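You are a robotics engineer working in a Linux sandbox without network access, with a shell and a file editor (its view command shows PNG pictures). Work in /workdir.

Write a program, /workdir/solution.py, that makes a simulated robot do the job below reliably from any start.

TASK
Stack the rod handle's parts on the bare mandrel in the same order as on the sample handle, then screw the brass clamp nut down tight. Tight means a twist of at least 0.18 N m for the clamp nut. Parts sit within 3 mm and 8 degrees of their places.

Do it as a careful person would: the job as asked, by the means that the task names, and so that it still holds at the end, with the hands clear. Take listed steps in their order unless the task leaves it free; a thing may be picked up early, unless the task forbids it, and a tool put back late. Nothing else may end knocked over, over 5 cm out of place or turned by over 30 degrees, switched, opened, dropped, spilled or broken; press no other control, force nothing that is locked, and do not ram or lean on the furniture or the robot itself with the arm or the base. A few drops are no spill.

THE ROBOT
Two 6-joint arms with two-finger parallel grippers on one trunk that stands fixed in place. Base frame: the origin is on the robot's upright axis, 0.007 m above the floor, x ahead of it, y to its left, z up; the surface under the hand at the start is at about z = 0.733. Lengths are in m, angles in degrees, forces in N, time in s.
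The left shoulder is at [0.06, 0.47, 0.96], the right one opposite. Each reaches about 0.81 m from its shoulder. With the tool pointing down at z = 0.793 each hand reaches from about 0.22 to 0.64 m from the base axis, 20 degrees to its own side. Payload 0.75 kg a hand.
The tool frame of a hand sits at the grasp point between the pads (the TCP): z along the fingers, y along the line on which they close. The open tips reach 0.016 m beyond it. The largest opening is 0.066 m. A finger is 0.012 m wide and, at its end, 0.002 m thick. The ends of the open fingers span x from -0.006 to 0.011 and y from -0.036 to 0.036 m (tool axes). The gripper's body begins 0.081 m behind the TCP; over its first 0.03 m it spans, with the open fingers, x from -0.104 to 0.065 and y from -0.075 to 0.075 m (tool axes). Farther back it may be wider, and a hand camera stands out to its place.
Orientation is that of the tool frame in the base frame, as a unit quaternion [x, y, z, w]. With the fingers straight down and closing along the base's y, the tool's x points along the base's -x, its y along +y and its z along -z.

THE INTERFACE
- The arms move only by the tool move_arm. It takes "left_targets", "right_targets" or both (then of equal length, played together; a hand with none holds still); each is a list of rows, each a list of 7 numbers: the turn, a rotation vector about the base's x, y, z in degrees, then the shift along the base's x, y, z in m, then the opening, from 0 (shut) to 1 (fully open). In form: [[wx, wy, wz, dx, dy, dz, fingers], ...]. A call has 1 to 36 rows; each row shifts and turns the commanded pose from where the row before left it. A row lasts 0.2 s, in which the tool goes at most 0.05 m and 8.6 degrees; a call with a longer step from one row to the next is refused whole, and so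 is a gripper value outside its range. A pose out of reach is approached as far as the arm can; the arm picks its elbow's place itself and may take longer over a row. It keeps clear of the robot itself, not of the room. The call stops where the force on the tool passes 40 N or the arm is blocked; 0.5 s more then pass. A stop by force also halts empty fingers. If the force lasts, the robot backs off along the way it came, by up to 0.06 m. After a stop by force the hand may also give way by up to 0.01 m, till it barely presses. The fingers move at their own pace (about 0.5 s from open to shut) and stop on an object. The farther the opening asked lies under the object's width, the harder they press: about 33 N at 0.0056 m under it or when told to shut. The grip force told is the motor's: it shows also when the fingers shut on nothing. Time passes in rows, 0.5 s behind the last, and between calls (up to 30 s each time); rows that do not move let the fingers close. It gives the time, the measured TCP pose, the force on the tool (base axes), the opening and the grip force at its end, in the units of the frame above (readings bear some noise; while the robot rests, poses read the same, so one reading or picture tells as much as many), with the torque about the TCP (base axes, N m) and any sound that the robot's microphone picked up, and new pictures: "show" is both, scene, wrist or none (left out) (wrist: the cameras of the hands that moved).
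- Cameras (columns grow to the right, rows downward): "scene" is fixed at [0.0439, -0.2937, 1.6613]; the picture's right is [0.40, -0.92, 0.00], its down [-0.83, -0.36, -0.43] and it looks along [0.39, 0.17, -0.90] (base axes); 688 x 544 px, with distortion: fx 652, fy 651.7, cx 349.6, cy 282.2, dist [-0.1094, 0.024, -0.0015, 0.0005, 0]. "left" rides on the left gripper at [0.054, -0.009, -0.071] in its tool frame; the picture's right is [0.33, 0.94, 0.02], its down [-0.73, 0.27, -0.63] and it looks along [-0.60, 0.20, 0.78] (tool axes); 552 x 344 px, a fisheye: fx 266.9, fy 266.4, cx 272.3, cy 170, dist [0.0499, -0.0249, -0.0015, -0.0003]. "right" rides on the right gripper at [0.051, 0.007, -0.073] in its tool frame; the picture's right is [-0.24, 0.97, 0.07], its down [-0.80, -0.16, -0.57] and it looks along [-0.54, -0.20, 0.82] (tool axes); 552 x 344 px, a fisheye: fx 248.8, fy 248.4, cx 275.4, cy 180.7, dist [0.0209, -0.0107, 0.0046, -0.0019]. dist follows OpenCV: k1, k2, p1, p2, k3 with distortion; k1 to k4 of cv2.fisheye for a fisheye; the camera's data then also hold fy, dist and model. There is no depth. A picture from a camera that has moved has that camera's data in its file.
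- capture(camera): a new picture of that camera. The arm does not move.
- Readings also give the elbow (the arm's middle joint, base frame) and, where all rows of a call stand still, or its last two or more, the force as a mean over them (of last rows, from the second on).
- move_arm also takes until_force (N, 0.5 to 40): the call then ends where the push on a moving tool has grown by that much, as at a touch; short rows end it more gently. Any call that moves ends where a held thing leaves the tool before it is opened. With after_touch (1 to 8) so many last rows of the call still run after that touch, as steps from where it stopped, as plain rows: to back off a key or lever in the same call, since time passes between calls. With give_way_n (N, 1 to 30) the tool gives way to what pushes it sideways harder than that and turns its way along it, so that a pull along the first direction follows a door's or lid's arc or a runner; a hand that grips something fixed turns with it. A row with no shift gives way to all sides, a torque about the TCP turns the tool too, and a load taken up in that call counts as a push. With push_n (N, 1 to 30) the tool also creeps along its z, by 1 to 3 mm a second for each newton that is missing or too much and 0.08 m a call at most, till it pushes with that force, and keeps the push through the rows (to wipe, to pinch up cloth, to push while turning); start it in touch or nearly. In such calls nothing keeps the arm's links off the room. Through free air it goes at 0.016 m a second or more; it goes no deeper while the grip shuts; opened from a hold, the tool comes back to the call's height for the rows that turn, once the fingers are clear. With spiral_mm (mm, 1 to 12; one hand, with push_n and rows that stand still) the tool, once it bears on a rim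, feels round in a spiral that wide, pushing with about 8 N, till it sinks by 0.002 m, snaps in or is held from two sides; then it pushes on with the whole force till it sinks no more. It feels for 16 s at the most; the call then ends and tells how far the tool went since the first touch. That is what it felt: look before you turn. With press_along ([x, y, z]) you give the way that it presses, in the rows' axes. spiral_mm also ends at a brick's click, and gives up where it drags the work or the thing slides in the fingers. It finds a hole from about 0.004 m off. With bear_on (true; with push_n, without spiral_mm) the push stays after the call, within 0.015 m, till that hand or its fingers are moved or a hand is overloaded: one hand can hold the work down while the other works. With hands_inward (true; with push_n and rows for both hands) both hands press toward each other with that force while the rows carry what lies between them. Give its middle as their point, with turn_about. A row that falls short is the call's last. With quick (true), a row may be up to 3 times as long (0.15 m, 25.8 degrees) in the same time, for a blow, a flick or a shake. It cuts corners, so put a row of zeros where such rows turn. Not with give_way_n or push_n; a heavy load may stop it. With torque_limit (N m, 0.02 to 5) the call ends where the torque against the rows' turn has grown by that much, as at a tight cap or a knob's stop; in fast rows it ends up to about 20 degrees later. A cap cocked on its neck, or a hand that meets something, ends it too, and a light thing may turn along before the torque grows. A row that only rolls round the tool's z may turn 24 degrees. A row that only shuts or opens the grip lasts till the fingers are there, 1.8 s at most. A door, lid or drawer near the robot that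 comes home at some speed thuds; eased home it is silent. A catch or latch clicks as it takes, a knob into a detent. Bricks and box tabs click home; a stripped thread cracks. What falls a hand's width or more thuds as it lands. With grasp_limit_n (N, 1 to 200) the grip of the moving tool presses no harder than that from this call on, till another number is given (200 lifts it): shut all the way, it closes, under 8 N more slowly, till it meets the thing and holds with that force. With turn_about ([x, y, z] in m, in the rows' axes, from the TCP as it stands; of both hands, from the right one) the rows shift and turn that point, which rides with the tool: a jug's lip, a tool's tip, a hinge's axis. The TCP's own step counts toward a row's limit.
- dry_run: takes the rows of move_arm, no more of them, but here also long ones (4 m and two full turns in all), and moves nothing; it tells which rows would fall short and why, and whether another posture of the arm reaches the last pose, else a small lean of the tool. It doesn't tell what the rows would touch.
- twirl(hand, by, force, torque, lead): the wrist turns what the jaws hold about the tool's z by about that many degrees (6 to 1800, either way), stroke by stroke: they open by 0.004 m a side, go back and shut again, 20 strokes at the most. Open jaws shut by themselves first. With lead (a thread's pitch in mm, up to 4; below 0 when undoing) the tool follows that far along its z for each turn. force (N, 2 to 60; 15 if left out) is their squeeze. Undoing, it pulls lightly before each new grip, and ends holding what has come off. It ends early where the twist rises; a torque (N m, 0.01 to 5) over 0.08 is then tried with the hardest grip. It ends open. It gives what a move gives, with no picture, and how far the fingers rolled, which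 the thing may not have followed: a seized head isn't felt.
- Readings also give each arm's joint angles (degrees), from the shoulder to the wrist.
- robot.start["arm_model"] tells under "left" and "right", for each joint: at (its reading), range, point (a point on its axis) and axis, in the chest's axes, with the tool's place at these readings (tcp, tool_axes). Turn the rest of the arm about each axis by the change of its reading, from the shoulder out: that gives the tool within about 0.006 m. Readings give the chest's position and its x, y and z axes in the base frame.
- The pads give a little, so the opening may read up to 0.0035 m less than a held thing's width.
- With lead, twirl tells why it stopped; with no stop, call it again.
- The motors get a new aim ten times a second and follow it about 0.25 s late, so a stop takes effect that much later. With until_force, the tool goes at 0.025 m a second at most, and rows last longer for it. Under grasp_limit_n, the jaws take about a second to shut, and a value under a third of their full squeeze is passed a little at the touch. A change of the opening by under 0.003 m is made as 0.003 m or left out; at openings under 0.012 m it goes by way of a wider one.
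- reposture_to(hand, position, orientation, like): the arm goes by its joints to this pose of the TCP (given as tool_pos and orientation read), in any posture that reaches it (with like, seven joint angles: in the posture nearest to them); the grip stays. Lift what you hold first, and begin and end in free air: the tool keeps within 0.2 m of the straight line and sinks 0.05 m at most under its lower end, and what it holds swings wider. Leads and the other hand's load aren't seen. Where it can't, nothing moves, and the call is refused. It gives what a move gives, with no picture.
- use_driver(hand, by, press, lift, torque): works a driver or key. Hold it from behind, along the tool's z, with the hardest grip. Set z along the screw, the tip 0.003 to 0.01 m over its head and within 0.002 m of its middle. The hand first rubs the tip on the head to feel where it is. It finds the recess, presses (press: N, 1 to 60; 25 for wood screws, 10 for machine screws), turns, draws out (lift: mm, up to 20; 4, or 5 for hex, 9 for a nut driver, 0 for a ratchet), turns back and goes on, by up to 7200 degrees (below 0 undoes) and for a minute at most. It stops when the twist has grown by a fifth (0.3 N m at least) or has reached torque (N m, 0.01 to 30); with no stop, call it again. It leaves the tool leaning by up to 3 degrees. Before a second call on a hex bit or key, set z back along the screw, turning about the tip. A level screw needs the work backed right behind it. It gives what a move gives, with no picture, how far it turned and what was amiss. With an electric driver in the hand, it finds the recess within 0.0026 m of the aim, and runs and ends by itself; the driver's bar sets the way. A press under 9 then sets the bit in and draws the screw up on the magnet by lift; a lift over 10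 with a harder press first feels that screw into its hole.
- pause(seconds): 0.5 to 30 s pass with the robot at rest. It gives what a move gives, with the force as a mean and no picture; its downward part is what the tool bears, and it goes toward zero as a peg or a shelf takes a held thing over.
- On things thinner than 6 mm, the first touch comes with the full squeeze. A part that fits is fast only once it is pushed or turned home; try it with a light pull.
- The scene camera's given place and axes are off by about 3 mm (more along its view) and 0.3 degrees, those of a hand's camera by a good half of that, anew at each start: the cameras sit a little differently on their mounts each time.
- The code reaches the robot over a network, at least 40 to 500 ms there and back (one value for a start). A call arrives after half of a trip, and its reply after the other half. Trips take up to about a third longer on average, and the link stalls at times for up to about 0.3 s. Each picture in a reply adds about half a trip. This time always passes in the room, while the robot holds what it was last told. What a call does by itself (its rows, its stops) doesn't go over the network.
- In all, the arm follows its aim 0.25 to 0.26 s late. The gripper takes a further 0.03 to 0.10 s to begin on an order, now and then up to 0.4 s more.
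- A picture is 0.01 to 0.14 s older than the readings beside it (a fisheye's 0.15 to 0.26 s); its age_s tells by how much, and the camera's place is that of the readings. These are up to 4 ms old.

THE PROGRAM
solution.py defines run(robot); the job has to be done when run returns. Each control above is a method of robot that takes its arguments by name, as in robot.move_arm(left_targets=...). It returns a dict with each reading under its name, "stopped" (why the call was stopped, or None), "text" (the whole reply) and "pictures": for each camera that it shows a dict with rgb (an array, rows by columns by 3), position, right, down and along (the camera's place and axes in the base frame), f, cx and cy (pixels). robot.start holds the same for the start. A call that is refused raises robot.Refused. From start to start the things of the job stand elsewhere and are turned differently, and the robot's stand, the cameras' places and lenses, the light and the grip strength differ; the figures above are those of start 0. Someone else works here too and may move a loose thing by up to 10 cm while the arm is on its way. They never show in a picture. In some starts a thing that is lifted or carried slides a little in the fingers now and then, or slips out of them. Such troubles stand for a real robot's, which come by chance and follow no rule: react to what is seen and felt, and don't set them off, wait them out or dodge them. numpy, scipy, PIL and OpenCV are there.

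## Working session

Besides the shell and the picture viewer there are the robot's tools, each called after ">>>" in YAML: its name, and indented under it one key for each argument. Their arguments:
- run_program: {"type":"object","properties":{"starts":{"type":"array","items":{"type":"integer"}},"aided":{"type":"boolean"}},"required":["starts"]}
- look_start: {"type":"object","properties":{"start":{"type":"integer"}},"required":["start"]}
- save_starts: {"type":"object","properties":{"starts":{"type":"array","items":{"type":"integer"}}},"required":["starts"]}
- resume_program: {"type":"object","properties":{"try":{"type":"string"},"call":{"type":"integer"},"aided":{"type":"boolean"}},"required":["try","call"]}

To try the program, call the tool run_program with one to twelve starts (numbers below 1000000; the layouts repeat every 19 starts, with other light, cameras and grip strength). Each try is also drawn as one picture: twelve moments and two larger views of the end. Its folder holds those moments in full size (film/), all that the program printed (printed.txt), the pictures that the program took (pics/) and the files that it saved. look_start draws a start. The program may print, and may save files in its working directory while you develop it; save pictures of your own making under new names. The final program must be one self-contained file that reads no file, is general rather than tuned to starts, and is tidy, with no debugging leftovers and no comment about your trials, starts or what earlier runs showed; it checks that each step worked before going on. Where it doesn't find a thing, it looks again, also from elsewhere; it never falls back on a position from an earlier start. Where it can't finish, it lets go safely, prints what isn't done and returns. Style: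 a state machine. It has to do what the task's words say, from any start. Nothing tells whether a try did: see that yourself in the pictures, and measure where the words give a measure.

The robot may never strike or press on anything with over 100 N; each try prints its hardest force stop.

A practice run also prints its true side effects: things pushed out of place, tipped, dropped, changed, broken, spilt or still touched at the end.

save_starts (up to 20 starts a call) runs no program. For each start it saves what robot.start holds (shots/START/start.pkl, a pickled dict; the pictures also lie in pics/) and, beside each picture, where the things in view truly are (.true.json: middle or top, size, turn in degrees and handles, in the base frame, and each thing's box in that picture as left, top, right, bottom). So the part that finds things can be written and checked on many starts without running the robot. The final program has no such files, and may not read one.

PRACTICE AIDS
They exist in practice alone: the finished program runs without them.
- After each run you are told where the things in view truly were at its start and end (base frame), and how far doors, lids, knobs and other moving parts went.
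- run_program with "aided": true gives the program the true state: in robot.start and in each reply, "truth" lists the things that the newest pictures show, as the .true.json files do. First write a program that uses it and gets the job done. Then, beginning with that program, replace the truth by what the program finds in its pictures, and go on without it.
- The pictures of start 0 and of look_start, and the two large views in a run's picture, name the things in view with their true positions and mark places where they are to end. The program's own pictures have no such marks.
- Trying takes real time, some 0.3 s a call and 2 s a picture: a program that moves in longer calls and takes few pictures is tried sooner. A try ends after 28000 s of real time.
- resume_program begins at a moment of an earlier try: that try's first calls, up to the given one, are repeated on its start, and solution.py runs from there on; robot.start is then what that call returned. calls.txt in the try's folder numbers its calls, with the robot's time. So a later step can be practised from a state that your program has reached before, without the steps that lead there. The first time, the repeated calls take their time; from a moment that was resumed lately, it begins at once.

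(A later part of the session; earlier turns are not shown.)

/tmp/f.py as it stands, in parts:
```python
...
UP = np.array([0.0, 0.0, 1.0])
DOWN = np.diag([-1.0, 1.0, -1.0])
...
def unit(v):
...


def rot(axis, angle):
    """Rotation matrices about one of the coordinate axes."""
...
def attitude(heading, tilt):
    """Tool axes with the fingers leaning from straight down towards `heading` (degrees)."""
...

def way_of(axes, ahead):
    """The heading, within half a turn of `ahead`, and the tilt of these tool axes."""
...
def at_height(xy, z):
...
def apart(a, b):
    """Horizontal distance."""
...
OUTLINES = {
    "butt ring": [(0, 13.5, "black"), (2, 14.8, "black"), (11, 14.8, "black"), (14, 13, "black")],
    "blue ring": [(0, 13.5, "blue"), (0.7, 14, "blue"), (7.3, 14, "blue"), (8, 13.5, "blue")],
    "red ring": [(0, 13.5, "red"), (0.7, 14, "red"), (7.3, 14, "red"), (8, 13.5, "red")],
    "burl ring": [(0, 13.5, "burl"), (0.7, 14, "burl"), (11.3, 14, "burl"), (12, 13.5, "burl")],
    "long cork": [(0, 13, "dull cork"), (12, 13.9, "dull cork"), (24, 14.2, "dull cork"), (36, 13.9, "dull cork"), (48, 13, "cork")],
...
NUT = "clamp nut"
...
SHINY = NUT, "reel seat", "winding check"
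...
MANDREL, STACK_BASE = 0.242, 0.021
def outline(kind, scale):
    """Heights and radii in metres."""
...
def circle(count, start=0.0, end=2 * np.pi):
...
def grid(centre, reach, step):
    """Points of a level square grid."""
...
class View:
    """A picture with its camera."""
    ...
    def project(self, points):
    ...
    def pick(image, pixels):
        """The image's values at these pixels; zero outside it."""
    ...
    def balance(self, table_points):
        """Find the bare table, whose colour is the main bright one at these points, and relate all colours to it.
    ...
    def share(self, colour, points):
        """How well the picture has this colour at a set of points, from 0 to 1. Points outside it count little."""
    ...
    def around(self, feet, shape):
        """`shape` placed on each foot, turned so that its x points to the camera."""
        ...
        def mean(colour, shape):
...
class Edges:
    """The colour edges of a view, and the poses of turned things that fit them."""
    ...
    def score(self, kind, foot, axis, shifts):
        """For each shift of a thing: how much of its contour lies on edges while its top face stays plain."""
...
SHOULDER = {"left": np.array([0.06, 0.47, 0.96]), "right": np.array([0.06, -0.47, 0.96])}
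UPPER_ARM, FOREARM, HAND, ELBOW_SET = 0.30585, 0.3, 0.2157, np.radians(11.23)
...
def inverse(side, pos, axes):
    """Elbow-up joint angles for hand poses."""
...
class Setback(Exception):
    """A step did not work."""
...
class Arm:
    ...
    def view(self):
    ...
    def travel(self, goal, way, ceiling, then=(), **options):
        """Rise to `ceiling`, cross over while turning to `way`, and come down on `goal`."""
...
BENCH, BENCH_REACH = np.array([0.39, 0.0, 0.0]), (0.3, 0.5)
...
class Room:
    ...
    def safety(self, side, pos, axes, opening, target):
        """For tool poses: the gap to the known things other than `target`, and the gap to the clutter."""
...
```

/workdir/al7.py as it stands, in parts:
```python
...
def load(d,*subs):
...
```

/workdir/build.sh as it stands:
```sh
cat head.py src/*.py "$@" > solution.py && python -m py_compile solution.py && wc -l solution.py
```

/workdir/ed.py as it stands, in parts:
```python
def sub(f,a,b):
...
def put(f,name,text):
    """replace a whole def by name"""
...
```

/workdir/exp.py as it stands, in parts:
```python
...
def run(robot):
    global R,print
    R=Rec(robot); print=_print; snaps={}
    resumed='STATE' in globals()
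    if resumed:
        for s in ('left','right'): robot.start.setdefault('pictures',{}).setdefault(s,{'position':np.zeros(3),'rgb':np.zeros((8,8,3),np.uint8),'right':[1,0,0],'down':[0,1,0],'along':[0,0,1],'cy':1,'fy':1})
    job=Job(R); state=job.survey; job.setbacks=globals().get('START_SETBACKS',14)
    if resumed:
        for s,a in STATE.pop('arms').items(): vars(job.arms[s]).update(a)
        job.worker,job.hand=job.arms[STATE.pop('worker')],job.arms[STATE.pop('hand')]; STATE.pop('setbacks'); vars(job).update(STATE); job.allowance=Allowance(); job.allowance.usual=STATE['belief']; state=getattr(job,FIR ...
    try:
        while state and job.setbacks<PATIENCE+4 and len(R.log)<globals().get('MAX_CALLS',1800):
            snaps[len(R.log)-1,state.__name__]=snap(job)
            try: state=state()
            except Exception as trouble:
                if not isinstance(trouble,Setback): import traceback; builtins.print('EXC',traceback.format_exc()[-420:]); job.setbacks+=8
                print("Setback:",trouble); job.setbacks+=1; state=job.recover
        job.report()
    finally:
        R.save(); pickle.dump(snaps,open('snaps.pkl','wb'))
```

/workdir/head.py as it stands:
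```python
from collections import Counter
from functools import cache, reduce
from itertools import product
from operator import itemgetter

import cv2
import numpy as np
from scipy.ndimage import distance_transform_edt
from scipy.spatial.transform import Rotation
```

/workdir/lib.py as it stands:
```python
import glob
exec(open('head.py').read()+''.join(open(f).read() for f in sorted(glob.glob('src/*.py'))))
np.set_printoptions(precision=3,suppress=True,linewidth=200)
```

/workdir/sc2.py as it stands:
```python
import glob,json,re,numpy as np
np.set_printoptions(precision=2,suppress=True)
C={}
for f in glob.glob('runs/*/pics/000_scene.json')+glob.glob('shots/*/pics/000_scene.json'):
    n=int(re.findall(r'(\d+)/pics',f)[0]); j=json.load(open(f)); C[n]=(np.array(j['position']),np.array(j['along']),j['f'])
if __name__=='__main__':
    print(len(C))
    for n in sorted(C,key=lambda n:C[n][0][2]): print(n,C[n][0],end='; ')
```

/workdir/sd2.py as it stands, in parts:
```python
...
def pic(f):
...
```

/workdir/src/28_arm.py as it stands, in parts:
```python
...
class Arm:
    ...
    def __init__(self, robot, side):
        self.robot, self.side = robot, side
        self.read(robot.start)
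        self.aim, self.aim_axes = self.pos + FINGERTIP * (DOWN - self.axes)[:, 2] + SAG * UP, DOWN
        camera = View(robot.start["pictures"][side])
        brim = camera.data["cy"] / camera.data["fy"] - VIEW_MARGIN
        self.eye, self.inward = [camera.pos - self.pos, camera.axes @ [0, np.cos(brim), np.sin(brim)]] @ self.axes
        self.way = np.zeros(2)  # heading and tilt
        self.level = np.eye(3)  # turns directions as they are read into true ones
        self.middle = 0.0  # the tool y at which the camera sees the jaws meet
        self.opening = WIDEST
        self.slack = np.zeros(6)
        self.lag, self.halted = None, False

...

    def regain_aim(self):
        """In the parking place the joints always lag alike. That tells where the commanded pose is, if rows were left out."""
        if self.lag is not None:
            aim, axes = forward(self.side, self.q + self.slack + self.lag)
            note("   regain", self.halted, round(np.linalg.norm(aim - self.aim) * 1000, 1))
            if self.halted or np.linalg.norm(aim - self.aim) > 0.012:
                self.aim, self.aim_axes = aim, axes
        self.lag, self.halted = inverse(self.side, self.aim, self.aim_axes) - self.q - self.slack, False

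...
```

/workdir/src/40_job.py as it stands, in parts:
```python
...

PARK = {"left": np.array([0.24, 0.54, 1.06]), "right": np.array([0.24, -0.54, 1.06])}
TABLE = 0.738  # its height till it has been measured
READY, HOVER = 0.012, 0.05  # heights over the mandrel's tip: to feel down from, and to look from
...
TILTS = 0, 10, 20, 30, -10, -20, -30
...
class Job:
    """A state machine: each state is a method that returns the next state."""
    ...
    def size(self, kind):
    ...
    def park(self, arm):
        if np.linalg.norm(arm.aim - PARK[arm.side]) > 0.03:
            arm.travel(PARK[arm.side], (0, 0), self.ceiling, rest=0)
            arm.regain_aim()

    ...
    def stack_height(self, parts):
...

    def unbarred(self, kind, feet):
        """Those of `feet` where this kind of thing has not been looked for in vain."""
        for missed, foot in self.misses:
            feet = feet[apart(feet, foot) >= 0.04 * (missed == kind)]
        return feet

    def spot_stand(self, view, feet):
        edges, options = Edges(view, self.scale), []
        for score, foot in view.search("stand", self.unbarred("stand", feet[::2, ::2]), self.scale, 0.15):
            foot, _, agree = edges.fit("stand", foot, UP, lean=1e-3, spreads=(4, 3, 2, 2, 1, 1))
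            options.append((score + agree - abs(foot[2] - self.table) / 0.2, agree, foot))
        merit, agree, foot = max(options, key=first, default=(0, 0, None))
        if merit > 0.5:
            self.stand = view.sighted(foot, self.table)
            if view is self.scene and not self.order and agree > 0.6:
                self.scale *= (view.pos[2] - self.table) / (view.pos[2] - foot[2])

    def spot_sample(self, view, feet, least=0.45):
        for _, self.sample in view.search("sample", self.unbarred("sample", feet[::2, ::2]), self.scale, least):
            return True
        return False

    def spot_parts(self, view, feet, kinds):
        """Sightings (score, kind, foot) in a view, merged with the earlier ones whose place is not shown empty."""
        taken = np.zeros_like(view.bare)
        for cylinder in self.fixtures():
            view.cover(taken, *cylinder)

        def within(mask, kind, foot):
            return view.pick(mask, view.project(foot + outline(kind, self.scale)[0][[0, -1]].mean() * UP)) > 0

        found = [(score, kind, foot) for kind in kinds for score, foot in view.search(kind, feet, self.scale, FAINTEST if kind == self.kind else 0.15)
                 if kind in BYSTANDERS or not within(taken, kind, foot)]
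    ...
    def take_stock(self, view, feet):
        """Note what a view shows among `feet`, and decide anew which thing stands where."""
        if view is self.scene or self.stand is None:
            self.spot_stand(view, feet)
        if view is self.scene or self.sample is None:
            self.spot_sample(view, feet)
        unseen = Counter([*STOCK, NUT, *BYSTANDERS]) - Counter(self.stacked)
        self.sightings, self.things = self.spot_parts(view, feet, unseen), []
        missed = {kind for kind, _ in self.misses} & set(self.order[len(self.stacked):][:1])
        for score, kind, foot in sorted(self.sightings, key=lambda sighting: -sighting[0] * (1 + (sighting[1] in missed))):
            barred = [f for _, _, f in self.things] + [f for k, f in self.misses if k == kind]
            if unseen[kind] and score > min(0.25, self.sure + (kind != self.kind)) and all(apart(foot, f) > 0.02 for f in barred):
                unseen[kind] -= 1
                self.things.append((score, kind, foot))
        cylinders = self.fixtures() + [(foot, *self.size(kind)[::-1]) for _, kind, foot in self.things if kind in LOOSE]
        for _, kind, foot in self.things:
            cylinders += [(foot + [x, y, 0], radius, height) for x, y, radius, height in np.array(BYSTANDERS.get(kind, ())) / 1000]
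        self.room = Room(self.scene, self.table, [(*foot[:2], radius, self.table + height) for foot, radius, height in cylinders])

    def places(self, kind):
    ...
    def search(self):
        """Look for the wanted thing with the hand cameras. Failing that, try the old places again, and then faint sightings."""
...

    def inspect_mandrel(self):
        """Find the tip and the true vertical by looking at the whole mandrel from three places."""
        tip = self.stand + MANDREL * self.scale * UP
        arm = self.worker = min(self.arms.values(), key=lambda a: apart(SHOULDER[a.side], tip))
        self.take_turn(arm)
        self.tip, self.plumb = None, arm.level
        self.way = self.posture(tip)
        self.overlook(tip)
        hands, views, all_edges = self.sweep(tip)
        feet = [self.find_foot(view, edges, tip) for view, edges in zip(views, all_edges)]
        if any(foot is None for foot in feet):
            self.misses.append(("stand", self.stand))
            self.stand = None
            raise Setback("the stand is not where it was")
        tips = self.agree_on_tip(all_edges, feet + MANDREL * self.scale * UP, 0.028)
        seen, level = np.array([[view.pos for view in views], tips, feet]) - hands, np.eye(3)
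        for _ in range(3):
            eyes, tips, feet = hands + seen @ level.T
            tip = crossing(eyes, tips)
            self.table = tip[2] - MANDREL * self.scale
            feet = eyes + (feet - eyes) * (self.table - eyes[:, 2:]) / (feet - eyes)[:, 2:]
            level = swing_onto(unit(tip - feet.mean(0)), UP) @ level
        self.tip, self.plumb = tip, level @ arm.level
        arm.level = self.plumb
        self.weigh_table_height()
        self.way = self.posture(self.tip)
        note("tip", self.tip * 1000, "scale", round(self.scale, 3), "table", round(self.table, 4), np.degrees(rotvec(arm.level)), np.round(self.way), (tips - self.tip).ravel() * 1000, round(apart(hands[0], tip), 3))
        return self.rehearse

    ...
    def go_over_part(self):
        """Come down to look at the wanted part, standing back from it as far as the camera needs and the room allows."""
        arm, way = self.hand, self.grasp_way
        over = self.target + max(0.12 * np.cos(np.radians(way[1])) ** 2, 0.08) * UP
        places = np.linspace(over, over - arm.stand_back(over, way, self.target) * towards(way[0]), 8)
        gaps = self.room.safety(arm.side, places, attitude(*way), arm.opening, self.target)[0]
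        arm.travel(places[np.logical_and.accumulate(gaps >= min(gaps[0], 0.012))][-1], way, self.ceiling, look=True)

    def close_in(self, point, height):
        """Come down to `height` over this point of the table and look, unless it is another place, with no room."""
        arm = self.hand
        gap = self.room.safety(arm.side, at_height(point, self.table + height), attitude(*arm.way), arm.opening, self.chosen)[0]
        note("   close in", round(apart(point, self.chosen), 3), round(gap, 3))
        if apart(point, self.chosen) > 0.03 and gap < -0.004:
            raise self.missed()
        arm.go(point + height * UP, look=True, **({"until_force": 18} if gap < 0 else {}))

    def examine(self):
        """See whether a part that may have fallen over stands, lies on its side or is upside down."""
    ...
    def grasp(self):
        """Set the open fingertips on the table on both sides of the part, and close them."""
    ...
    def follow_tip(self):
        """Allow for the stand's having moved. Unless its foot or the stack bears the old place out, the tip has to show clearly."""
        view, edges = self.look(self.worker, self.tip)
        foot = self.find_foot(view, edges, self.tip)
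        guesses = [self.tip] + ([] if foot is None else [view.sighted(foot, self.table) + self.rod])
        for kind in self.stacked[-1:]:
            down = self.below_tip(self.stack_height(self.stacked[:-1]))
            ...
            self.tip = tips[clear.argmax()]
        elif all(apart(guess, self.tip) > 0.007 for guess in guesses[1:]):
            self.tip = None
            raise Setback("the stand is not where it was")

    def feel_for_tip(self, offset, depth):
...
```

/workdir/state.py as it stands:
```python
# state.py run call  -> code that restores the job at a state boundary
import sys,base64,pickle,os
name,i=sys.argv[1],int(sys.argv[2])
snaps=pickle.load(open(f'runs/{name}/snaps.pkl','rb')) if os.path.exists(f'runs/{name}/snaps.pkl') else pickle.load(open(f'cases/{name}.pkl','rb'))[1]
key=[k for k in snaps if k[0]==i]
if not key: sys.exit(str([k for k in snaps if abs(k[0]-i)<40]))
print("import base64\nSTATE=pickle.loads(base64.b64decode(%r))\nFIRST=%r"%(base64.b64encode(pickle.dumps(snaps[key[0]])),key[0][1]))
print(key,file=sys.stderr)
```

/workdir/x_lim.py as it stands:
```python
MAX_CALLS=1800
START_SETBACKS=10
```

```bash
cd /workdir && export OMP_NUM_THREADS=1; cat > fs3.py <<'E'
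from sd2 import *
d='runs/058_start142/pics/'
print(sorted(os.path.basename(f) for f in glob.glob(d+'62*.png')))
v0=View(pic(d+'000_left.png')); v=View(pic(d+'625_left.png')); T=v.axes@(DOWN.T@v0.axes).T
print(np.degrees(np.arccos(-T[2,2])),way_of(T,-40),v.pos)
class Rb: pass
J=Job.__new__(Job); J.table,J.scale=0.746,0.985; J.order=['x']; J.stacked=['butt ring','blue ring','long cork','burl ring','red ring','reel seat','blue ring']; J.kind='short cork'; J.sightings=[];J.misses=[];J.round=0;J.stand=J.sample=None
s=View(pic(d+'624_scene.png')); s.balance(grid(BENCH+J.table*UP,(0.15,0.25),0.01)); J.scene=s; J.take_stock(s,grid(BENCH+J.table*UP,BENCH_REACH,0.002))
print(J.stand,J.sample,[(round(a,2),k,f[:2]) for a,k,f in J.things])
foot=J.places('short cork')[0]
for t in TILTS: print(t,np.round(J.room.grasp('left',foot,0.044,[t]),3),np.round(J.room.grasp('right',foot,0.044,[t]),3))
way=way_of(T,-40)
for h in (0,.03,.06,.09,.12,.15): print(h,J.room.safety('left',foot+h*UP,attitude(*way),0.044,foot))
E
python fs3.py; python m3.py 2 688 058_start142:624_scene,625_left
```

```text
['620_left.png', '622_left.png', '624_scene.png', '625_left.png', '626_left.png']
22.32357628507484 [-167.701  -22.309] [0.531 0.192 0.989]
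[0.333 0.17  0.746] [0.474 0.264 0.746] [(0.95, 'burl ring', array([ 0.528, -0.084])), (0.94, 'clamp nut', array([ 0.432, -0.073])), (0.91, 'winding check', array([ 0.356, -0.155])), (0.88, 'bottle', array([0.573, 0.107])), (0.61, 'socket', array([0.647, 0.194])), (0.52, 'short cork', array([0.514, 0.164]))]
0 [  -0.025   -0.004 -184.015    0.   ] [ -1.     -0.016 -95.623   0.   ]
10 [-0.022 -0.001  7.985 10.   ] [ -1.     -0.001 -95.623  10.   ]
20 [-0.018  0.006 19.985 20.   ] [ -1.     -0.004 -95.623  20.   ]
30 [-0.018  0.001 -4.015 30.   ] [ -1.     -0.014 -95.623  30.   ]
-10 [  -0.015    0.006 -178.015  -10.   ] [ -1.     -0.034 -95.623 -10.   ]
-20 [  -0.014    0.012 -166.015  -20.   ] [ -1.     -0.048 -95.623 -20.   ]
-30 [  -0.041   -0.007 -172.015  -30.   ] [ -1.     -0.046 -95.623 -30.   ]
0 (np.float64(0.009785245582893162), np.float64(-0.00905572809000084))
0.03 (np.float64(0.009785245582893162), np.float64(0.007209372712298545))
0.06 (np.float64(0.009785245582893162), np.float64(0.019000000000000003))
0.09 (np.float64(0.009849851881934282), np.float64(0.040861498055439927))
0.12 (np.float64(0.012127209166471229), np.float64(0.05479647570252933))
0.15 (np.float64(0.01349425906997689), np.float64(0.05444335243676011))
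```

View /workdir/v/a.png

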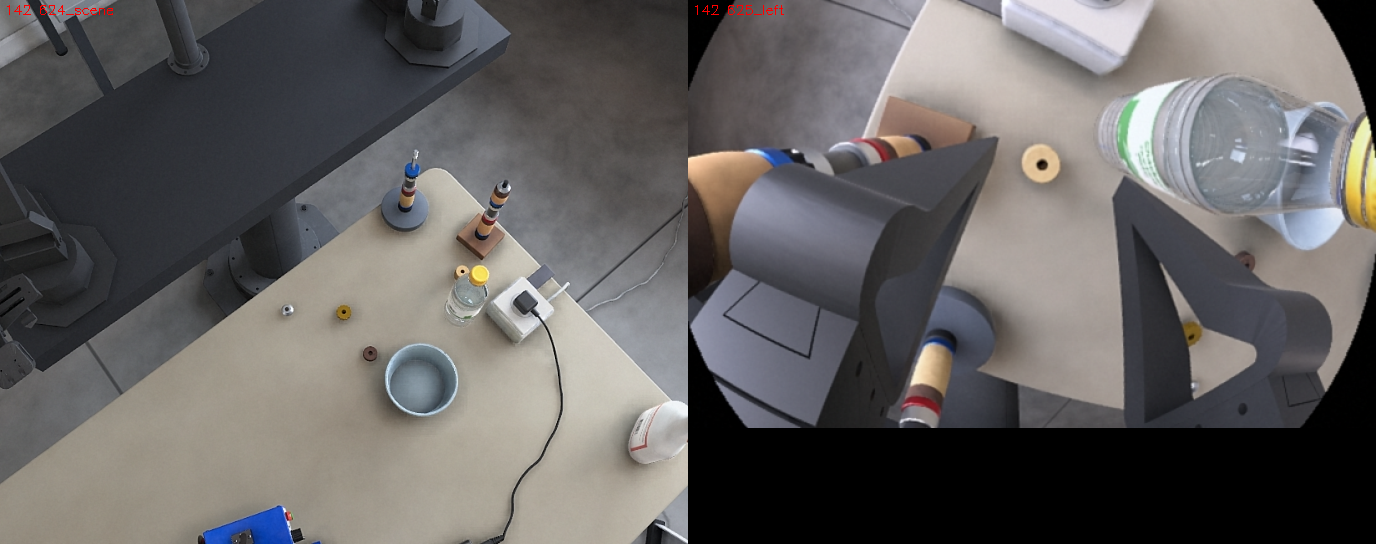

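```bash
cd /workdir && cat src/22_sample.py; sed -n 1,132p src/25_fit.py | grep -n -A14 -E "def (score|slide|__init__|follow)" | cut -d- -f2- | cut -c1-170; python -c "
import json;j=json.load(open('/workdir/shots/3/pics/000_scene.true.json'));t=j['things'] if isinstance(j,dict) else j;print([x for x in t if 'sample' in x['name']])"
```

```text
# ---------------------------------------------------------------- the sample handle


def read_handle(view, foot, scale):
    """Lay the parts end to end, in any order, between the wooden block at `foot` and the bare end of the rod blank.

    Returns how well the best stack explains the picture, and its parts from the bottom up.
    """
    steps = sum(OUTLINES[kind][-1][0] for kind in STOCK) // 2  # of 2 mm
    aside = np.cross(UP, unit(at_height(foot - view.pos, 0.0)))
    shift, lean = grid(np.zeros(3), (0.0105, 0.028), 0.0035).reshape(-1, 3, 1)[:, :2].swapaxes(0, 1)
    rises = np.arange(-6, steps + 36)[:, None, None] * 0.002 * (scale * UP + 4 * lean * aside)[:, None, None]
    skin, beyond = (view.project(view.around(foot + shift * aside, shape)[:, None] + rises)
                    for shape in (circle(3, -1.1, 1.1) * 0.0125, circle(2) * 0.019))
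    tones = view.pick(view.tones, skin)
    blends_in = np.exp(-np.square((tones[:, :, 1:2] - view.pick(view.tones, beyond)) / (0.3, 0.08, 0.08)).sum(-1)).min(-1)
    tones = tones - view.grey - np.float32([[[[[shade, 0, 0]]]] for shade in SHADES])
    misfit = {colour: np.log1p(np.square((tones - mean) / (spread + SHADE_SPREAD)).sum(-1) / 4) for colour, (mean, spread) in COLOURS.items()}
    glare = view.pick(view.rgb, skin)[..., 0] > 0.9 * np.percentile(view.rgb[..., 0], 99)
    misfit["dull cork"][:, glare], misfit["silver"][:, glare] = 0.25, 0.8

    @cache
    def summed(kind, colour):
        values = misfit[colour].min(-1) if kind == "blank" else misfit[colour].mean(-1) + 0.6 * blends_in * (kind in STOCK)
        return np.cumsum(np.concatenate(values) - 0.6, 1, np.float32)

    @cache
    def alone(kind, length):
        """The cost of one part of this length, for each line and from each level up."""
        points, count = OUTLINES[kind], rises.shape[1] - length
        marks = [round(length * z / points[-1][0]) for z, _, _ in points]
        bands = [summed(kind, colour)[:, b:b + count] - summed(kind, colour)[:, a:a + count] for (_, _, colour), a, b in zip(points, marks, marks[1:])]
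        return sum(bands) + 15 * (2 * length / points[-1][0] - 1) ** 2

    def options(parts):
        """The ways to begin a stack of `parts`: its cost, its lowest part, that one's length, the rest."""
        for kind in {"sample"} & set(parts) or set(parts) - {"blank"} or parts:
            rest = parts[:parts.index(kind)] + parts[parts.index(kind) + 1:]
            unlikely = 2 * (kind == "winding check" and len(rest) > 1)  # its narrow end is made to meet the blank
            for length in {round(OUTLINES[kind][-1][0] * k / 2) for k in (0.85, 0.93, 1, 1.07, 1.15)}:
                cost = alone(kind, length) + least(rest)[:, length:] + unlikely
                yield np.pad(cost, ((0, 0), (0, length)), constant_values=np.inf), kind, length, rest

    @cache
    def least(parts):
        return reduce(np.minimum, map(first, options(parts))) if parts else 0 * summed("sample", "wood")

    parts, order = ("sample", *STOCK, "blank"), []
    costs = least(parts)[:, :12]
    line, level = np.unravel_index(costs.argmin(), costs.shape)
    while parts:
        _, kind, length, parts = min(options(parts), key=lambda option: option[0][line, level])
        order.append(kind)
        level += length
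    least.cache_clear()
    return 0.4 - float(costs.min()) / steps, order[1:-1]
9:    def __init__(self, view, scale):
        self.view, self.scale = view, scale
        self.phase = 0.0  # of the flutes, from the diagonal of the base frame
        rgb = cv2.GaussianBlur(view.rgb, (0, 0), 0.7)
        grey = rgb.mean(-1, keepdims=True)
        level = cv2.GaussianBlur(grey, (0, 0), 6)[..., None] + 40
        channels = np.concatenate([grey, 1.5 * cv2.GaussianBlur(rgb[..., ::2] - grey, (0, 0), 0.7)], -1)
        self.slopes = [cv2.Sobel(channels, cv2.CV_32F, *order, scale=1 / 8) / level for order in ((1, 0), (0, 1))]

    def contour(self, kind, foot, axis):
        """Points and tangents of the edges that a thing shows to the camera, evenly spread over the picture."""
        z, r = outline(kind, self.scale)
        colours = [point[2] for point in OUTLINES[kind]]
        high = (self.view.pos - foot) @ axis
        x = unit(self.view.pos - foot - high * axis)
-
85:    def score(self, kind, foot, axis, shifts):
        """For each shift of a thing: how much of its contour lies on edges while its top face stays plain."""
        points, tangents = self.contour(kind, foot, axis)
        normals = self.across(points, tangents)[1]
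        z, r = outline(kind, self.scale)
        inner = BORE * self.scale * (kind in LOOSE)
        face = foot + z[-1] * axis + circle(8)[:, :2] @ sideways(axis) * (inner + r[-1]) * 0.48
        streaks = self.across(face, axis)[1]
        return np.concatenate([(self.strength(self.view.project(points + batch), normals) ** 2).mean(-1)
                               - 0.3 * (self.strength(self.view.project(face + batch), streaks) ** 2).mean(-1)
                               for batch in np.array_split(shifts[:, None], len(shifts) // 500 + 1)])

97:    def slide(self, kind, foot, axis, shifts):
        """The best of these shifts of a thing: its score and its foot."""
        shifts = shifts.reshape(-1, 3)
        score = self.score(kind, foot, axis, shifts)
        return float(score.max()), foot + shifts[score.argmax()]

    def fit(self, kind, foot, axis, lean, rise=0.1, spreads=(3, 3, 2, 2, 1.4, 1, 1, 1)):
        """Refine a pose that is known to `lean` (radians) and `rise` (m): foot, axis, share of edges that agree."""
        first_foot, first_axis = foot, axis
        prior = np.diag(np.array([0.1, 0.1, rise, lean, lean]) ** -2.0)
        for spread in spreads:
            points, tangents = self.contour(kind, foot, axis)
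            pixels, normals = self.across(points, tangents)
            gap, clear = self.nearest(pixels, normals, spread)
            sides = sideways(axis)
-
121:    def follow(self, kind, foot, axis, reach):
        """Find a thing again within `reach` of where it is expected."""
        tried = []
        for nearer in (0, 0.05, -0.05):
            start, slid = foot + nearer * (self.view.pos - foot), []
            for self.phase in np.arange(10 if kind in FLUTED else 1) * np.pi / 5:
                slid.append((*self.slide(kind, start, axis, grid(np.zeros(3), reach, 0.0005)), self.phase))
            _, start, self.phase = max(slid, key=first)
            tried.append(self.fit(kind, start, axis, lean=0.05))
            if tried[-1][2] > 0.65:
                break
        return max(tried, key=itemgetter(2))
[{'name': 'sample rod handle', 'centre': [0.408, 0.226, 0.863], 'size': [0.067, 0.067, 0.227], 'yaw': -102.0, 'tilt': 0, 'foot_top_z': [0.749, 0.976], 'box': [474, 215, 520, 313]}]
```

```bash
cd /workdir && export OMP_NUM_THREADS=1; cat > sp1.py <<'E'
from sd2 import *
import pickle
ORDER=['butt ring','blue ring','long cork','burl ring','red ring','reel seat','blue ring','short cork','burl ring','winding check',NUT]
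T={}
for f in glob.glob('shots/*/pics/*.true.json'):
    n=int(f.split('/')[1]); j=json.load(open(f)); t=j['things'] if isinstance(j,dict) else j
    for x in t:
        if 'sample' in x['name']: T[n%19]=np.r_[x['centre'][:2],x['foot_top_z'][0]],x['size'][2]/0.245
R={}
for d in sorted(glob.glob('runs/0[345]*')):
    n=int(re.findall(r'start(\d+)',d)[0]); F=sorted(glob.glob(d+'/pics/*scene.png'),key=lambda f:int(os.path.basename(f).split('_')[0]))
    if len(F)>3 and n!=144: R[n]=F[2]
def refine(v,s,scale):
    feet=grid(s,0.024,0.001).reshape(-1,3); z=STACK_BASE*scale; score=0
    for kind in ORDER:
        h=outline(kind,scale)[0][-1]
        if kind not in SHINY: score=score+v.share(OUTLINES[kind][0][2],v.around(feet,circle(5,-1.4,1.4)*0.014*scale+(z+h/2)*UP))
        z+=h
    return feet[score.argmax()],score.max()
E=[]
for n,f in sorted(R.items()):
    true,scale=T[n%19]; table=true[2]+0.004
    v=View(pic(f)); v.balance(grid(BENCH+table*UP,(0.15,0.25),0.01)); feet=grid(BENCH+table*UP,BENCH_REACH,0.004)
    F=v.search('sample',feet,scale,0.45)
    if not F: print(n,'none',end='; '); continue
    r,sc=refine(v,F[0][1],scale); E.append([apart(F[0][1],true)*1000,apart(r,true)*1000,sc])
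    if max(E[-1][:2])>10: print(n,np.round(E[-1],1),end='; ')
print(len(E),np.percentile(E,[5,50,75,90,100],axis=0))
E
python sp1.py
```

```text
3 none; 14 none; 18 [12.8  9.3  3.4]; 21 none; 24 [10.6  8.1  3.6]; 26 [10.1  7.9  3. ]; Traceback (most recent call last):
  File "/workdir/sp1.py", line 22, in <module>
    true,scale=T[n%19]; table=true[2]+0.004
               ~^^^^^^
KeyError: 10
```

```bash
cd /workdir && export OMP_NUM_THREADS=1; sed -i 's/if len(F)>3 and n!=144/if len(F)>3 and n!=144 and n%19 in T/' sp1.py; python sp1.py
```

```text
3 none; 14 none; 18 [12.8  9.3  3.4]; 21 none; 24 [10.6  8.1  3.6]; 26 [10.1  7.9  3. ]; 37 none; 41 none; 49 none; 50 [12.2  3.6  2.5]; 54 none; 61 none; 104 none; 111 [10.5  7.   2.8]; 114 none; 116 [ 3.6 10.6  2.7]; 117 [ 8.5 10.8  3.3]; 118 [20.6  7.2  3.9]; 119 [10.9  6.7  3.2]; 130 [12.   7.3  4.5]; 132 [12.8  3.   2.1]; 133 none; 134 [11.6  8.2  3. ]; 135 none; 137 none; 139 none; 140 [10.9  7.9  1.8]; 142 [19.3  1.   2.5]; 69 [[ 2.984  1.695  2.178]
 [ 7.616  6.001  3.232]
 [ 9.306  7.89   3.628]
 [11.067  8.777  4.229]
 [20.57  10.848  5.734]]
```

```bash
cd /workdir && export OMP_NUM_THREADS=1; sed -e "s/if not F: print(n,'none',end='; '); continue/if not F: r,sc=refine(v,at_height(true+[.01,-.008,0],table),scale); print(n,round(apart(r,true)*1000),round(float(sc),1),end='; ')\n    continue/" -e '$d' sp1.py > sp2.py; python sp2.py; echo; cat > pu1.py <<'E'
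import glob,pickle,numpy as np
P=[]
for f in sorted(glob.glob('runs/0[45]*/notes.txt')):
    try: L=pickle.load(open(f[:-9]+'log.pkl','rb'))
    except Exception: continue
    for i in {int(l.split()[0]) for l in open(f) if '   part [' in l or '   lies [' in l}:
        o=L[i][2]; s=[k for k in L[i][1] if 'targets' in k][0][:-8]; P.append((round(o.get(s+'_mean force',o[s+'_force'])[2],1),f[5:-10],i))
P.sort(); print(len(P),np.percentile([p[0] for p in P],[1,50,90,99]),P[-12:])
E
python pu1.py
```

```text
3 7 3.2; 14 4 4.3; 21 10 2.2; 37 5 4.2; 41 11 4.8; 49 5 3.9; 54 4 3.0; 61 4 4.0; 104 2 2.6; 114 7 3.6; 133 5 4.2; 135 9 3.8; 137 7 3.2; 139 21 5.0; 
1724 [0.323 2.1   2.5   2.9  ] [(2.9, '053_start114', 37), (2.9, '053_start114', 152), (2.9, '053_start117', 152), (2.9, '056_start127', 810), (2.9, '056_start130', 93), (3.0, '048_start57', 93), (3.0, '048_start73', 616), (3.0, '053_start111', 659), (3.0, '053_start121', 533), (3.1, '057_start130', 404), (3.6, '041_start19', 140), (36.3, '056_start130', 86)]
```

```bash
cd /workdir && cat > pk1.py <<'E'
from lib import *
from sc2 import C
def gap(side,place,eye):
    q=inverse(side,place,DOWN); elbow=SHOULDER[side]+UPPER_ARM*(rot(2,q[0])@rot(1,q[1]+ELBOW_SET))[:,2]
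    body=np.linspace([elbow,elbow,place],[SHOULDER[side],place+HAND*UP,place+HAND*UP],6).reshape(-1,1,3)
    sights=unit(grid(BENCH+0.738*UP,(0.18,0.3),0.03).reshape(-1,3)-eye)
    d=np.linalg.norm(np.cross(body-eye,sights),axis=-1).min(0)
    return round(float(d.min()),3),round(float((d<0.06).mean()),2)
P=[(0.24,0.54),(0.35,0.6),(0.28,0.68)]
for p in P: print(p,np.degrees(inverse('right',np.array([p[0],-p[1],1.06]),DOWN)))
for n in sorted(C):
    for side,s in (('right',-1),('left',1)):
        G=[gap(side,np.array([x,s*y,1.06]),C[n][0]) for x,y in P]
        if G[0][0]<0.11: print(n,side,C[n][0],G)
E
python pk1.py; python m3.py 3 550 043_start61:004_scene 043_start41:004_scene 048_start73:004_scene 058_start140:004_scene 058_start135:004_scene 054_start123:004_scene 2>&1 | tail -1; ls -d runs/*start{61,41,73,68,114}
```

```text
(0.24, 0.54) [-21.25 -31.41 115.93   0.    95.47 -21.25]
(0.35, 0.6) [-24.15  -7.86  95.88   0.    91.98 -24.15]
(0.28, 0.68) [-43.67 -10.42  98.54   0.    91.89 -43.67]
41 right [-0.27 -0.44  1.45] [(0.03, 0.1), (0.092, 0.0), (0.088, 0.0)]
61 right [-0.1  -0.36  1.35] [(0.078, 0.0), (0.127, 0.0), (0.123, 0.0)]
73 right [-0.25 -0.36  1.43] [(0.088, 0.0), (0.14, 0.0), (0.137, 0.0)]
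144 right [-0.13 -0.47  1.32] [(0.003, 0.95), (0.054, 0.01), (0.051, 0.03)]
AttributeError: 'NoneType' object has no attribute 'shape'
runs/043_start41
runs/044_start41
runs/044_start61
runs/048_start68
runs/048_start73
runs/049_start114
runs/053_start114
```

```bash
cd /workdir && cp -r src src_bak16 && cat > e81.py <<'E'
from ed import *
sub('job','''PARK = {"left": np.array([0.24, 0.54, 1.06]), "right": np.array([0.24, -0.54, 1.06])}
''','')
sub('job','''        if np.linalg.norm(arm.aim - PARK[arm.side]) > 0.03:
            arm.travel(PARK[arm.side], (0, 0), self.ceiling, rest=0)''','''        if np.linalg.norm(arm.aim - arm.berth) > 0.03:
            arm.travel(arm.berth, (0, 0), self.ceiling, rest=0)''')
sub('arm','''        self.way = np.zeros(2)  # heading and tilt
''','''        behind = apart(robot.start["pictures"]["scene"]["position"], SHOULDER[side] - [0.25, 0, 0]) < 0.25
        x, y = (0.37, 0.62) if behind else (0.24, 0.54)  # a folded arm's elbow would block a camera behind it
        self.berth = np.array([x, np.copysign(y, SHOULDER[side][1]), 1.06])  # where the hand parks
        self.way = np.zeros(2)  # heading and tilt
''')
put('job','unbarred','''
    def haunts(self, view, kind, known, feet):
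        """Those of `feet` where a fixture may be: not where it was sought in vain, and at its known place unless that shows bare."""
        feet = feet[::2, ::2]
        for missed, foot in self.misses:
            feet = feet[apart(feet, foot) >= 0.04 * (missed == kind)]
        if known is None:
            return feet
        gone = view.pick(view.bare, view.project(known + circle(24) * 0.032 + 0.017 * UP)).mean() > 0.12
        return feet[apart(feet, known) < (0.14 if gone else 0.025)]
''')
sub('job','''        edges, options = Edges(view, self.scale), []
        for score, foot in view.search("stand", self.unbarred("stand", feet[::2, ::2]), self.scale, 0.15):
''','''        edges, feet, options = Edges(view, self.scale), self.haunts(view, "stand", self.stand, feet), []
        for score, foot in view.search("stand", feet[apart(abs(feet), SHOULDER["left"]) < 0.69], self.scale, 0.15):
''')
sub('job','''        if merit > 0.5:
            self.stand =''','''        if merit > (0.5 if self.stand is None else 0.85):
            self.stand =''')
put('job','spot_sample','''
    def spot_sample(self, view, feet, least=0.45):
        for _, self.sample in view.search("sample", self.haunts(view, "sample", self.sample if view is self.scene else None, feet), self.scale, least):
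            return True
        return False

    def pin_sample(self, view):
        """Place the sample more exactly, by the colours of its parts."""
        feet, score = grid(at_height(self.sample, self.table), 0.024, 0.001).reshape(-1, 3), 0
        for i, kind in enumerate(self.order):
            band = circle(5, -1.4, 1.4) * self.size(kind)[1] + (self.stack_height(self.order[:i]) + self.size(kind)[0] / 2) * UP
            score += view.share(OUTLINES[kind][0][2], view.around(feet, band)) * (kind not in SHINY)
        if score.max() > 1.5:
            self.sample = feet[score.argmax()]
''')
sub('job','''            self.spot_sample(view, feet)
        unseen =''','''            self.spot_sample(view, feet)
        if view is self.scene and self.order:
            self.pin_sample(view)
        unseen =''')
sub('job','''        elif all(apart(guess, self.tip) > 0.007 for guess in guesses[1:]):
            self.tip = None
            raise Setback("the stand is not where it was")
''','''        elif all(apart(guess, self.tip) > 0.007 for guess in guesses[1:]):
            raise self.stand_missed()
''')
sub('job','''            self.misses.append(("stand", self.stand))
            self.stand = None
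            raise Setback("the stand is not where it was")
''','''            raise self.stand_missed()
''')
sub('job','''    def inspect_mandrel(self):''','''    def stand_missed(self):
        self.misses.append(("stand", self.stand))
        self.stand = self.tip = None
        return Setback("the stand is not where it was")

    def inspect_mandrel(self):''')
sub('job','''][-1], way, self.ceiling, look=True)

    def close_in''','''][-1], way, self.ceiling, look=True)
        arm.check_free()

    def close_in''')
sub('job','''if gap < 0 else {}))
''','''if gap < 0 else {}))
        arm.check_free()
''')
sub('arm','''    def regain_aim(self):''','''    def check_free(self):
        if self.push > 10:
            raise Setback("the hand has met something")

    def regain_aim(self):''')
E
python e81.py; grep -n "PARK\|unbarred" src/* exp.py state.py; grep -n "self.stand\b" src/40_job.py | cut -c1-150; grep -h -B4 -A3 "stand is not where" runs/049_start{111,115,121}/notes.txt runs/045_start109/notes.txt | tr -s ' ' | cut -c1-110 | head -40
```

```text
75:        self.sample = self.stand = self.tip = None
116:        cylinders = [(self.stand, 0.05, 0.021), (self.stand, 0.016, self.stack_height(self.stacked)), (self.stand, 0.007, 0.245),
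131:        edges, feet, options = Edges(view, self.scale), self.haunts(view, "stand", self.stand, feet), []
136:        if merit > (0.5 if self.stand is None else 0.85):
137:            self.stand = view.sighted(foot, self.table)
188:        if view is self.scene or self.stand is None:
208:        things = self.things + [(1, "stand", self.stand), (1, "sample", self.sample)]
225:        if self.tip is None or apart(self.tip, self.stand + self.stand_to_tip) > 0.012:
228:            self.tip, self.soles = self.stand + self.stand_to_tip, self.soles[:1]
344:        self.misses.append(("stand", self.stand))
345:        self.stand = self.tip = None
350:        tip = self.stand + MANDREL * self.scale * UP
377:        sight = self.stand - self.scene.pos
378:        slope, miss = sight[:2] / sight[2], (self.tip - self.scene.sighted(self.stand, self.table))[:2]
397:        self.stand = self.scene.sighted(self.stand, self.table)
398:        self.stand_to_tip = tip - self.standgrep: runs/049_start111/notes.txt: No such file or directory
grep: runs/049_start115/notes.txt: No such file or directory
grep: runs/049_start121/notes.txt: No such file or directory
grep: runs/045_start109/notes.txt: No such file or directory
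```

```bash
cd /workdir && export OMP_NUM_THREADS=1 && cat > e82.py <<'E'
from ed import *
sub('job','''guesses[1:]):
            raise self.stand_missed()
''','''guesses[1:]):
            self.tip = None
            raise Setback("the stand is not where it was")
''')
sub('job','''            raise self.stand_missed()
''','''            self.misses.append(("stand", self.stand))
            self.stand = None
            raise Setback("the stand is not where it was")
''')
sub('job','''    def stand_missed(self):
        self.misses.append(("stand", self.stand))
        self.stand = self.tip = None
        return Setback("the stand is not where it was")

''','')
E
python e82.py; sed -i "s/for s in ('left','right'): robot.start.setdefault/for s in ('left','right','scene'): robot.start.setdefault/" exp.py; cat > sd4.py <<'E'
from sd2 import *
ORDER=['butt ring','blue ring','long cork','burl ring','red ring','reel seat','blue ring','short cork','burl ring','winding check',NUT]
for d in sys.argv[1:]:
    F=sorted(glob.glob(f'runs/{d}/pics/*scene.png'),key=lambda f:int(os.path.basename(f).split('_')[0]))[1:]
    J=Job.__new__(Job); J.table,J.scale=0.74,0.955; J.order=[]; J.stacked=[]; J.kind='stand'; J.sightings=[];J.misses=[];J.round=0;J.stand=J.sample=None; out=[]
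    for f in F[::3]:
        s=View(pic(f)); s.balance(grid(BENCH+J.table*UP,(0.15,0.25),0.01)); J.scene=s; J.take_stock(s,grid(BENCH+J.table*UP,BENCH_REACH,0.002))
        if J.sample is None: J.sample=np.array([.385,.27,.74]) if d[-3:]=='139' else np.array([.39,.19,.74])
        J.order=ORDER; out.append(np.round(np.r_[J.stand[:2],J.sample[:2]]*1000).astype(int).tolist())
    print(d,out)
E
python sd4.py 058_start139 058_start142 058_start141 058_start135 058_start134; sh build.sh dev.py x_lim.py exp.py
```

```text
058_start139 [[506, 235, 385, 270], [506, 235, 385, 273], [506, 235, 385, 273], [506, 235, 385, 273], [506, 235, 385, 273], [506, 235, 385, 273], [506, 235, 385, 273], [506, 235, 385, 273]]
058_start142 [[331, 172, 390, 190], [331, 172, 390, 190], [331, 172, 390, 190], [331, 172, 390, 190], [331, 172, 390, 190], [331, 172, 390, 190], [331, 172, 480, 254], [331, 172, 480, 253], [331, 172, 480, 253]]
058_start141 [[392, 83, 446, 209], [392, 83, 448, 209], [392, 83, 448, 210], [392, 83, 448, 209], [392, 83, 448, 210], [392, 83, 448, 210], [392, 83, 448, 209], [392, 82, 447, 210]]
058_start135 [[291, 13, 390, 190], [291, 13, 391, 174], [291, 13, 391, 174], [291, 13, 391, 174], [292, 13, 391, 173], [292, 13, 391, 174], [292, 13, 391, 174], [292, 13, 391, 174]]
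058_start134 [[489, -36, 534, 103], [489, -36, 525, 109], [489, -36, 524, 109], [489, -36, 524, 109], [489, -36, 525, 108]]
1858 solution.py
```

>>> run_program:
  starts: [139,144,142]
  aided: true

```text
start 139: the program ran to its end; ended at 895 s after 300 calls; force stops 1, the hardest at 40 N; side effects: none; picture: runs/059_start139/film.png
truly, at the start (base frame, m): mandrel stand middle [0.497, 0.237, 0.86], turned -103.0 degrees; butt ring middle [0.539, -0.016, 0.748], turned 143.0 degrees; trim ring middle [0.295, 0.267, 0.745], turned 57.0 degrees; long cork grip middle [0.451, -0.119, 0.764], turned 69.0 degrees; burl ring middle [0.434, -0.03, 0.747], turned 48.0 degrees; trim ring middle [0.405, 0.132, 0.745], turned 48.0 degrees; rod reel seat middle [0.466, 0.059, 0.77], turned 98.0 degrees; trim ring middle [0.421, 0.045, 0.745], turned -150.0 degrees; short cork grip middle [0.351, 0.052, 0.753], turned -101.0 degrees; burl ring middle [0.361, 0.19, 0.747], turned -52.0 degrees; winding check middle [0.37, -0.118, 0.746], turned 112.0 degrees; clamp nut middle [0.352, -0.062, 0.748], turned -129.0 degrees; sample rod handle middle [0.379, 0.277, 0.861], turned -77.0 degrees; lid middle [0.552, 0.132, 0.951], turned -83.0 degrees; spooler plug middle [0.653, 0.27, 0.803], turned -84.0 degrees; water bottle middle [0.552, 0.132, 0.847], turned -83.0 degrees
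truly, at the end (base frame, m): mandrel stand middle [0.497, 0.237, 0.86], turned -103.0 degrees; butt ring middle [0.399, -0.06, 0.748], turned -154.0 degrees; trim ring middle [0.295, 0.267, 0.745], turned 57.0 degrees; long cork grip middle [0.451, -0.119, 0.764], turned 69.0 degrees; burl ring middle [0.434, -0.03, 0.747], turned 48.0 degrees; trim ring middle [0.405, 0.132, 0.745], turned 48.0 degrees; rod reel seat middle [0.466, 0.059, 0.77], turned 98.0 degrees; trim ring middle [0.421, 0.045, 0.745], turned -150.0 degrees; short cork grip middle [0.351, 0.052, 0.753], turned -101.0 degrees; burl ring middle [0.361, 0.19, 0.747], turned -52.0 degrees; winding check middle [0.37, -0.118, 0.746], turned 112.0 degrees; clamp nut middle [0.352, -0.062, 0.748], turned -129.0 degrees; sample rod handle middle [0.379, 0.277, 0.861], turned -77.0 degrees
truly, parts that move: speed dial turns from 0 (shut) to 240 (open) degrees: 0 at the start, 0 to 0 on the way, 0 at the end; line guide slides from -50 (shut) to 36 (open) mm: 0 at the start, 0 to 0 on the way, 0 at the end; motor shaft turns from 0 (shut) to 360 (open) degrees: -0 at the start, -0 to -0 on the way, -0 at the end; power switch turns from -12 (shut) to 12 (open) degrees: 12 at the start, 12 to 12 on the way, 12 at the end
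67 Setback: the fingers do not get round the butt ring
74 Setback: the butt ring is not where it was
80 Setback: the butt ring is not where it was
87 Setback: the butt ring is not where it was
92 Setback: the butt ring is not where it was
99 Setback: stopped in row 6 (left hand): the force on the tool passed its limit a
105 Setback: the hand has met something
110 Setback: the butt ring is not where it was
118 Setback: the butt ring is not where it was
135 Setback: the butt ring is not in sight
141 Setback: the butt ring is not where it was
149 Setback: the butt ring is not where it was
156 Setback: the butt ring is not where it was
161 Setback: the butt ring is not where it was
167 Setback: the butt ring is not where it was
175 Setback: the butt ring is not where it was
192 Setback: the butt ring is not in sight
196 Setback: the butt ring is not where it was
201 Setback: the butt ring is not where it was
206 Setback: the butt ring is not where it was
212 Setback: out of reach
218 Setback: out of reach
224 Setback: the butt ring is not where it was
229 Setback: the butt ring is not where it was
234 Setback: the butt ring is not where it was
240 Setback: the butt ring cannot be reached safely
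247 Setback: the butt ring is not where it was
255 Setback: out of reach
261 Setback: out of reach
267 Setback: out of reach
273 Setback: out of reach
279 Setback: out of reach
285 Setback: out of reach
291 Setback: out of reach
297 Setback: out of reach
300 Not done: still to be put on the mandrel: butt ring, blue ring, blue ring, red ring, burl ring, burl ring, long 
300 Not done: the nut is not tight.

start 144: the program ran to its end; ended at 1997 s after 1208 calls; force stops 0; side effects: none; picture: runs/059_start144/film.png
truly, at the start (base frame, m): mandrel stand middle [0.446, 0.065, 0.864], turned -96.0 degrees; butt ring middle [0.39, 0.204, 0.752], turned 166.0 degrees; trim ring middle [0.44, -0.179, 0.749], turned 172.0 degrees; long cork grip middle [0.356, 0.045, 0.768], turned -6.0 degrees; burl ring middle [0.339, -0.021, 0.751], turned -75.0 degrees; trim ring middle [0.363, -0.192, 0.749], turned 168.0 degrees; rod reel seat middle [0.386, -0.08, 0.774], turned 43.0 degrees; trim ring middle [0.304, -0.073, 0.749], turned -147.0 degrees; short cork grip middle [0.347, 0.093, 0.758], turned -15.0 degrees; burl ring middle [0.292, -0.039, 0.751], turned -72.0 degrees; winding check middle [0.333, -0.154, 0.75], turned 69.0 degrees; clamp nut middle [0.481, -0.063, 0.752], turned 89.0 degrees; lid middle [0.545, 0.03, 0.955], turned -116.0 degrees; sample rod handle middle [0.507, 0.171, 0.865], turned -79.0 degrees; water bottle middle [0.545, 0.03, 0.851], turned -116.0 degrees; soaking tub middle [0.599, -0.113, 0.784], turned -94.0 degrees
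truly, at the end (base frame, m): mandrel stand middle [0.444, 0.066, 0.864], turned -104.0 degrees; butt ring middle [0.444, 0.066, 0.773], turned -72.0 degrees; trim ring middle [0.444, 0.065, 0.917], turned -87.0 degrees; long cork grip middle [0.444, 0.065, 0.811], turned -110.0 degrees; burl ring middle [0.444, 0.066, 0.841], turned -26.0 degrees; trim ring middle [0.444, 0.066, 0.851], turned -6.0 degrees; rod reel seat middle [0.444, 0.065, 0.884], turned 155.0 degrees; trim ring middle [0.444, 0.066, 0.784], turned -123.0 degrees; short cork grip middle [0.444, 0.065, 0.934], turned 36.0 degrees; burl ring middle [0.444, 0.065, 0.952], turned -4.0 degrees; winding check middle [0.444, 0.065, 0.963], turned 146.0 degrees; clamp nut middle [0.444, 0.066, 0.975], turned -126.0 degrees; take-up spool middle [0.543, -0.628, 0.829], turned -25.0 degrees; motor shaft middle [0.562, -0.586, 0.829], turned to -0.0 degrees (shut 0.0, open 360.0); line guide middle [0.634, -0.602, 0.846], slid to 0.0 (shut -0.05, open 0.036); spool axle middle [0.741, -0.58, 0.91], turned to -0.0 degrees (shut 0.0, open 360.0)
truly, parts that move: power switch turns from -12 (shut) to 12 (open) degrees: 12 at the start, 12 to 12 on the way, 12 at the end; line guide slides from -50 (shut) to 36 (open) mm: 0 at the start, 0 to 0 on the way, 0 at the end; jog button slides from 0 (shut) to 4 (open) mm: -0 at the start, -0 to -0 on the way, -0 at the end; drag knob turns from 0 (shut) to 240 (open) degrees: 120 at the start, 120 to 120 on the way, 120 at the end; motor shaft turns from 0 (shut) to 360 (open) degrees: -0 at the start, -0 to -0 on the way, -0 at the end; spool axle turns from 0 (shut) to 360 (open) degrees: -0 at the start, -0 to -0 on the way, -0 at the end
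127 Setback: the butt ring does not go on
335 Setback: the red ring is not where it was
791 Setback: the stand is not where it was
1174 tighten [0.0, 0.19, 0.2, 0.24, 0.24, 0.29, 0.36, 0.27, 0.29, 0.23, 0.21, 0.17, 0.28, 0.3, 0.34, 0.38, 0.3] -17.5
1206 tighten [0.0, 0.3, 0.29, 0.25, 0.23, 0.13, 0.21, 0.28, 0.19, 0.31, 0.33, 0.31, 0.22, 0.21, 0.27, 0.22, 0.24] -17.5
1206 The nut took a twist of 0.38 N m.
1208 Done: the handle is stacked and the nut is tight.

start 142: the program ran to its end; ended at 1541 s after 881 calls; force stops 0; side effects: none; picture: runs/059_start142/film.png
truly, at the start (base frame, m): mandrel stand middle [0.335, 0.164, 0.865], turned 124.0 degrees; butt ring middle [0.494, 0.084, 0.753], turned -103.0 degrees; trim ring middle [0.37, -0.043, 0.75], turned 23.0 degrees; long cork grip middle [0.486, 0.04, 0.769], turned 65.0 degrees; burl ring middle [0.452, 0.127, 0.752], turned -7.0 degrees; trim ring middle [0.477, -0.022, 0.75], turned -3.0 degrees; rod reel seat middle [0.396, -0.132, 0.775], turned -150.0 degrees; trim ring middle [0.325, 0.009, 0.75], turned 67.0 degrees; short cork grip middle [0.518, 0.159, 0.758], turned -17.0 degrees; burl ring middle [0.531, -0.089, 0.752], turned -4.0 degrees; winding check middle [0.359, -0.161, 0.751], turned 16.0 degrees; clamp nut middle [0.434, -0.078, 0.753], turned 162.0 degrees; lid middle [0.575, 0.104, 0.956], turned -124.0 degrees; sample rod handle middle [0.481, 0.247, 0.867], turned -82.0 degrees; water bottle middle [0.575, 0.104, 0.852], turned -124.0 degrees; spooler plug middle [0.648, 0.192, 0.807], turned -89.0 degrees
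truly, at the end (base frame, m): mandrel stand middle [0.341, 0.165, 0.865], turned 117.0 degrees; butt ring middle [0.34, 0.165, 0.774], turned -80.0 degrees; trim ring middle [0.34, 0.165, 0.92], turned 54.0 degrees; long cork grip middle [0.341, 0.165, 0.813], turned 170.0 degrees; burl ring middle [0.341, 0.165, 0.843], turned 23.0 degrees; trim ring middle [0.341, 0.165, 0.852], turned -28.0 degrees; rod reel seat middle [0.34, 0.165, 0.886], turned -6.0 degrees; trim ring middle [0.34, 0.165, 0.785], turned 105.0 degrees; short cork grip middle [0.34, 0.165, 0.936], turned -143.0 degrees; burl ring middle [0.34, 0.165, 0.955], turned 42.0 degrees; winding check middle [0.34, 0.165, 0.966], turned -118.0 degrees; clamp nut middle [0.341, 0.165, 0.978], turned 85.0 degrees
truly, parts that move: power switch turns from -12 (shut) to 12 (open) degrees: 12 at the start, 12 to 12 on the way, 12 at the end
247 Setback: the red ring is not where it was
879 tighten [0.0, 0.16, 0.15, 0.23, 0.23, 0.32, 0.29] -13.5
879 The nut took a twist of 0.32 N m.
881 Done: the handle is stacked and the nut is tight.
```

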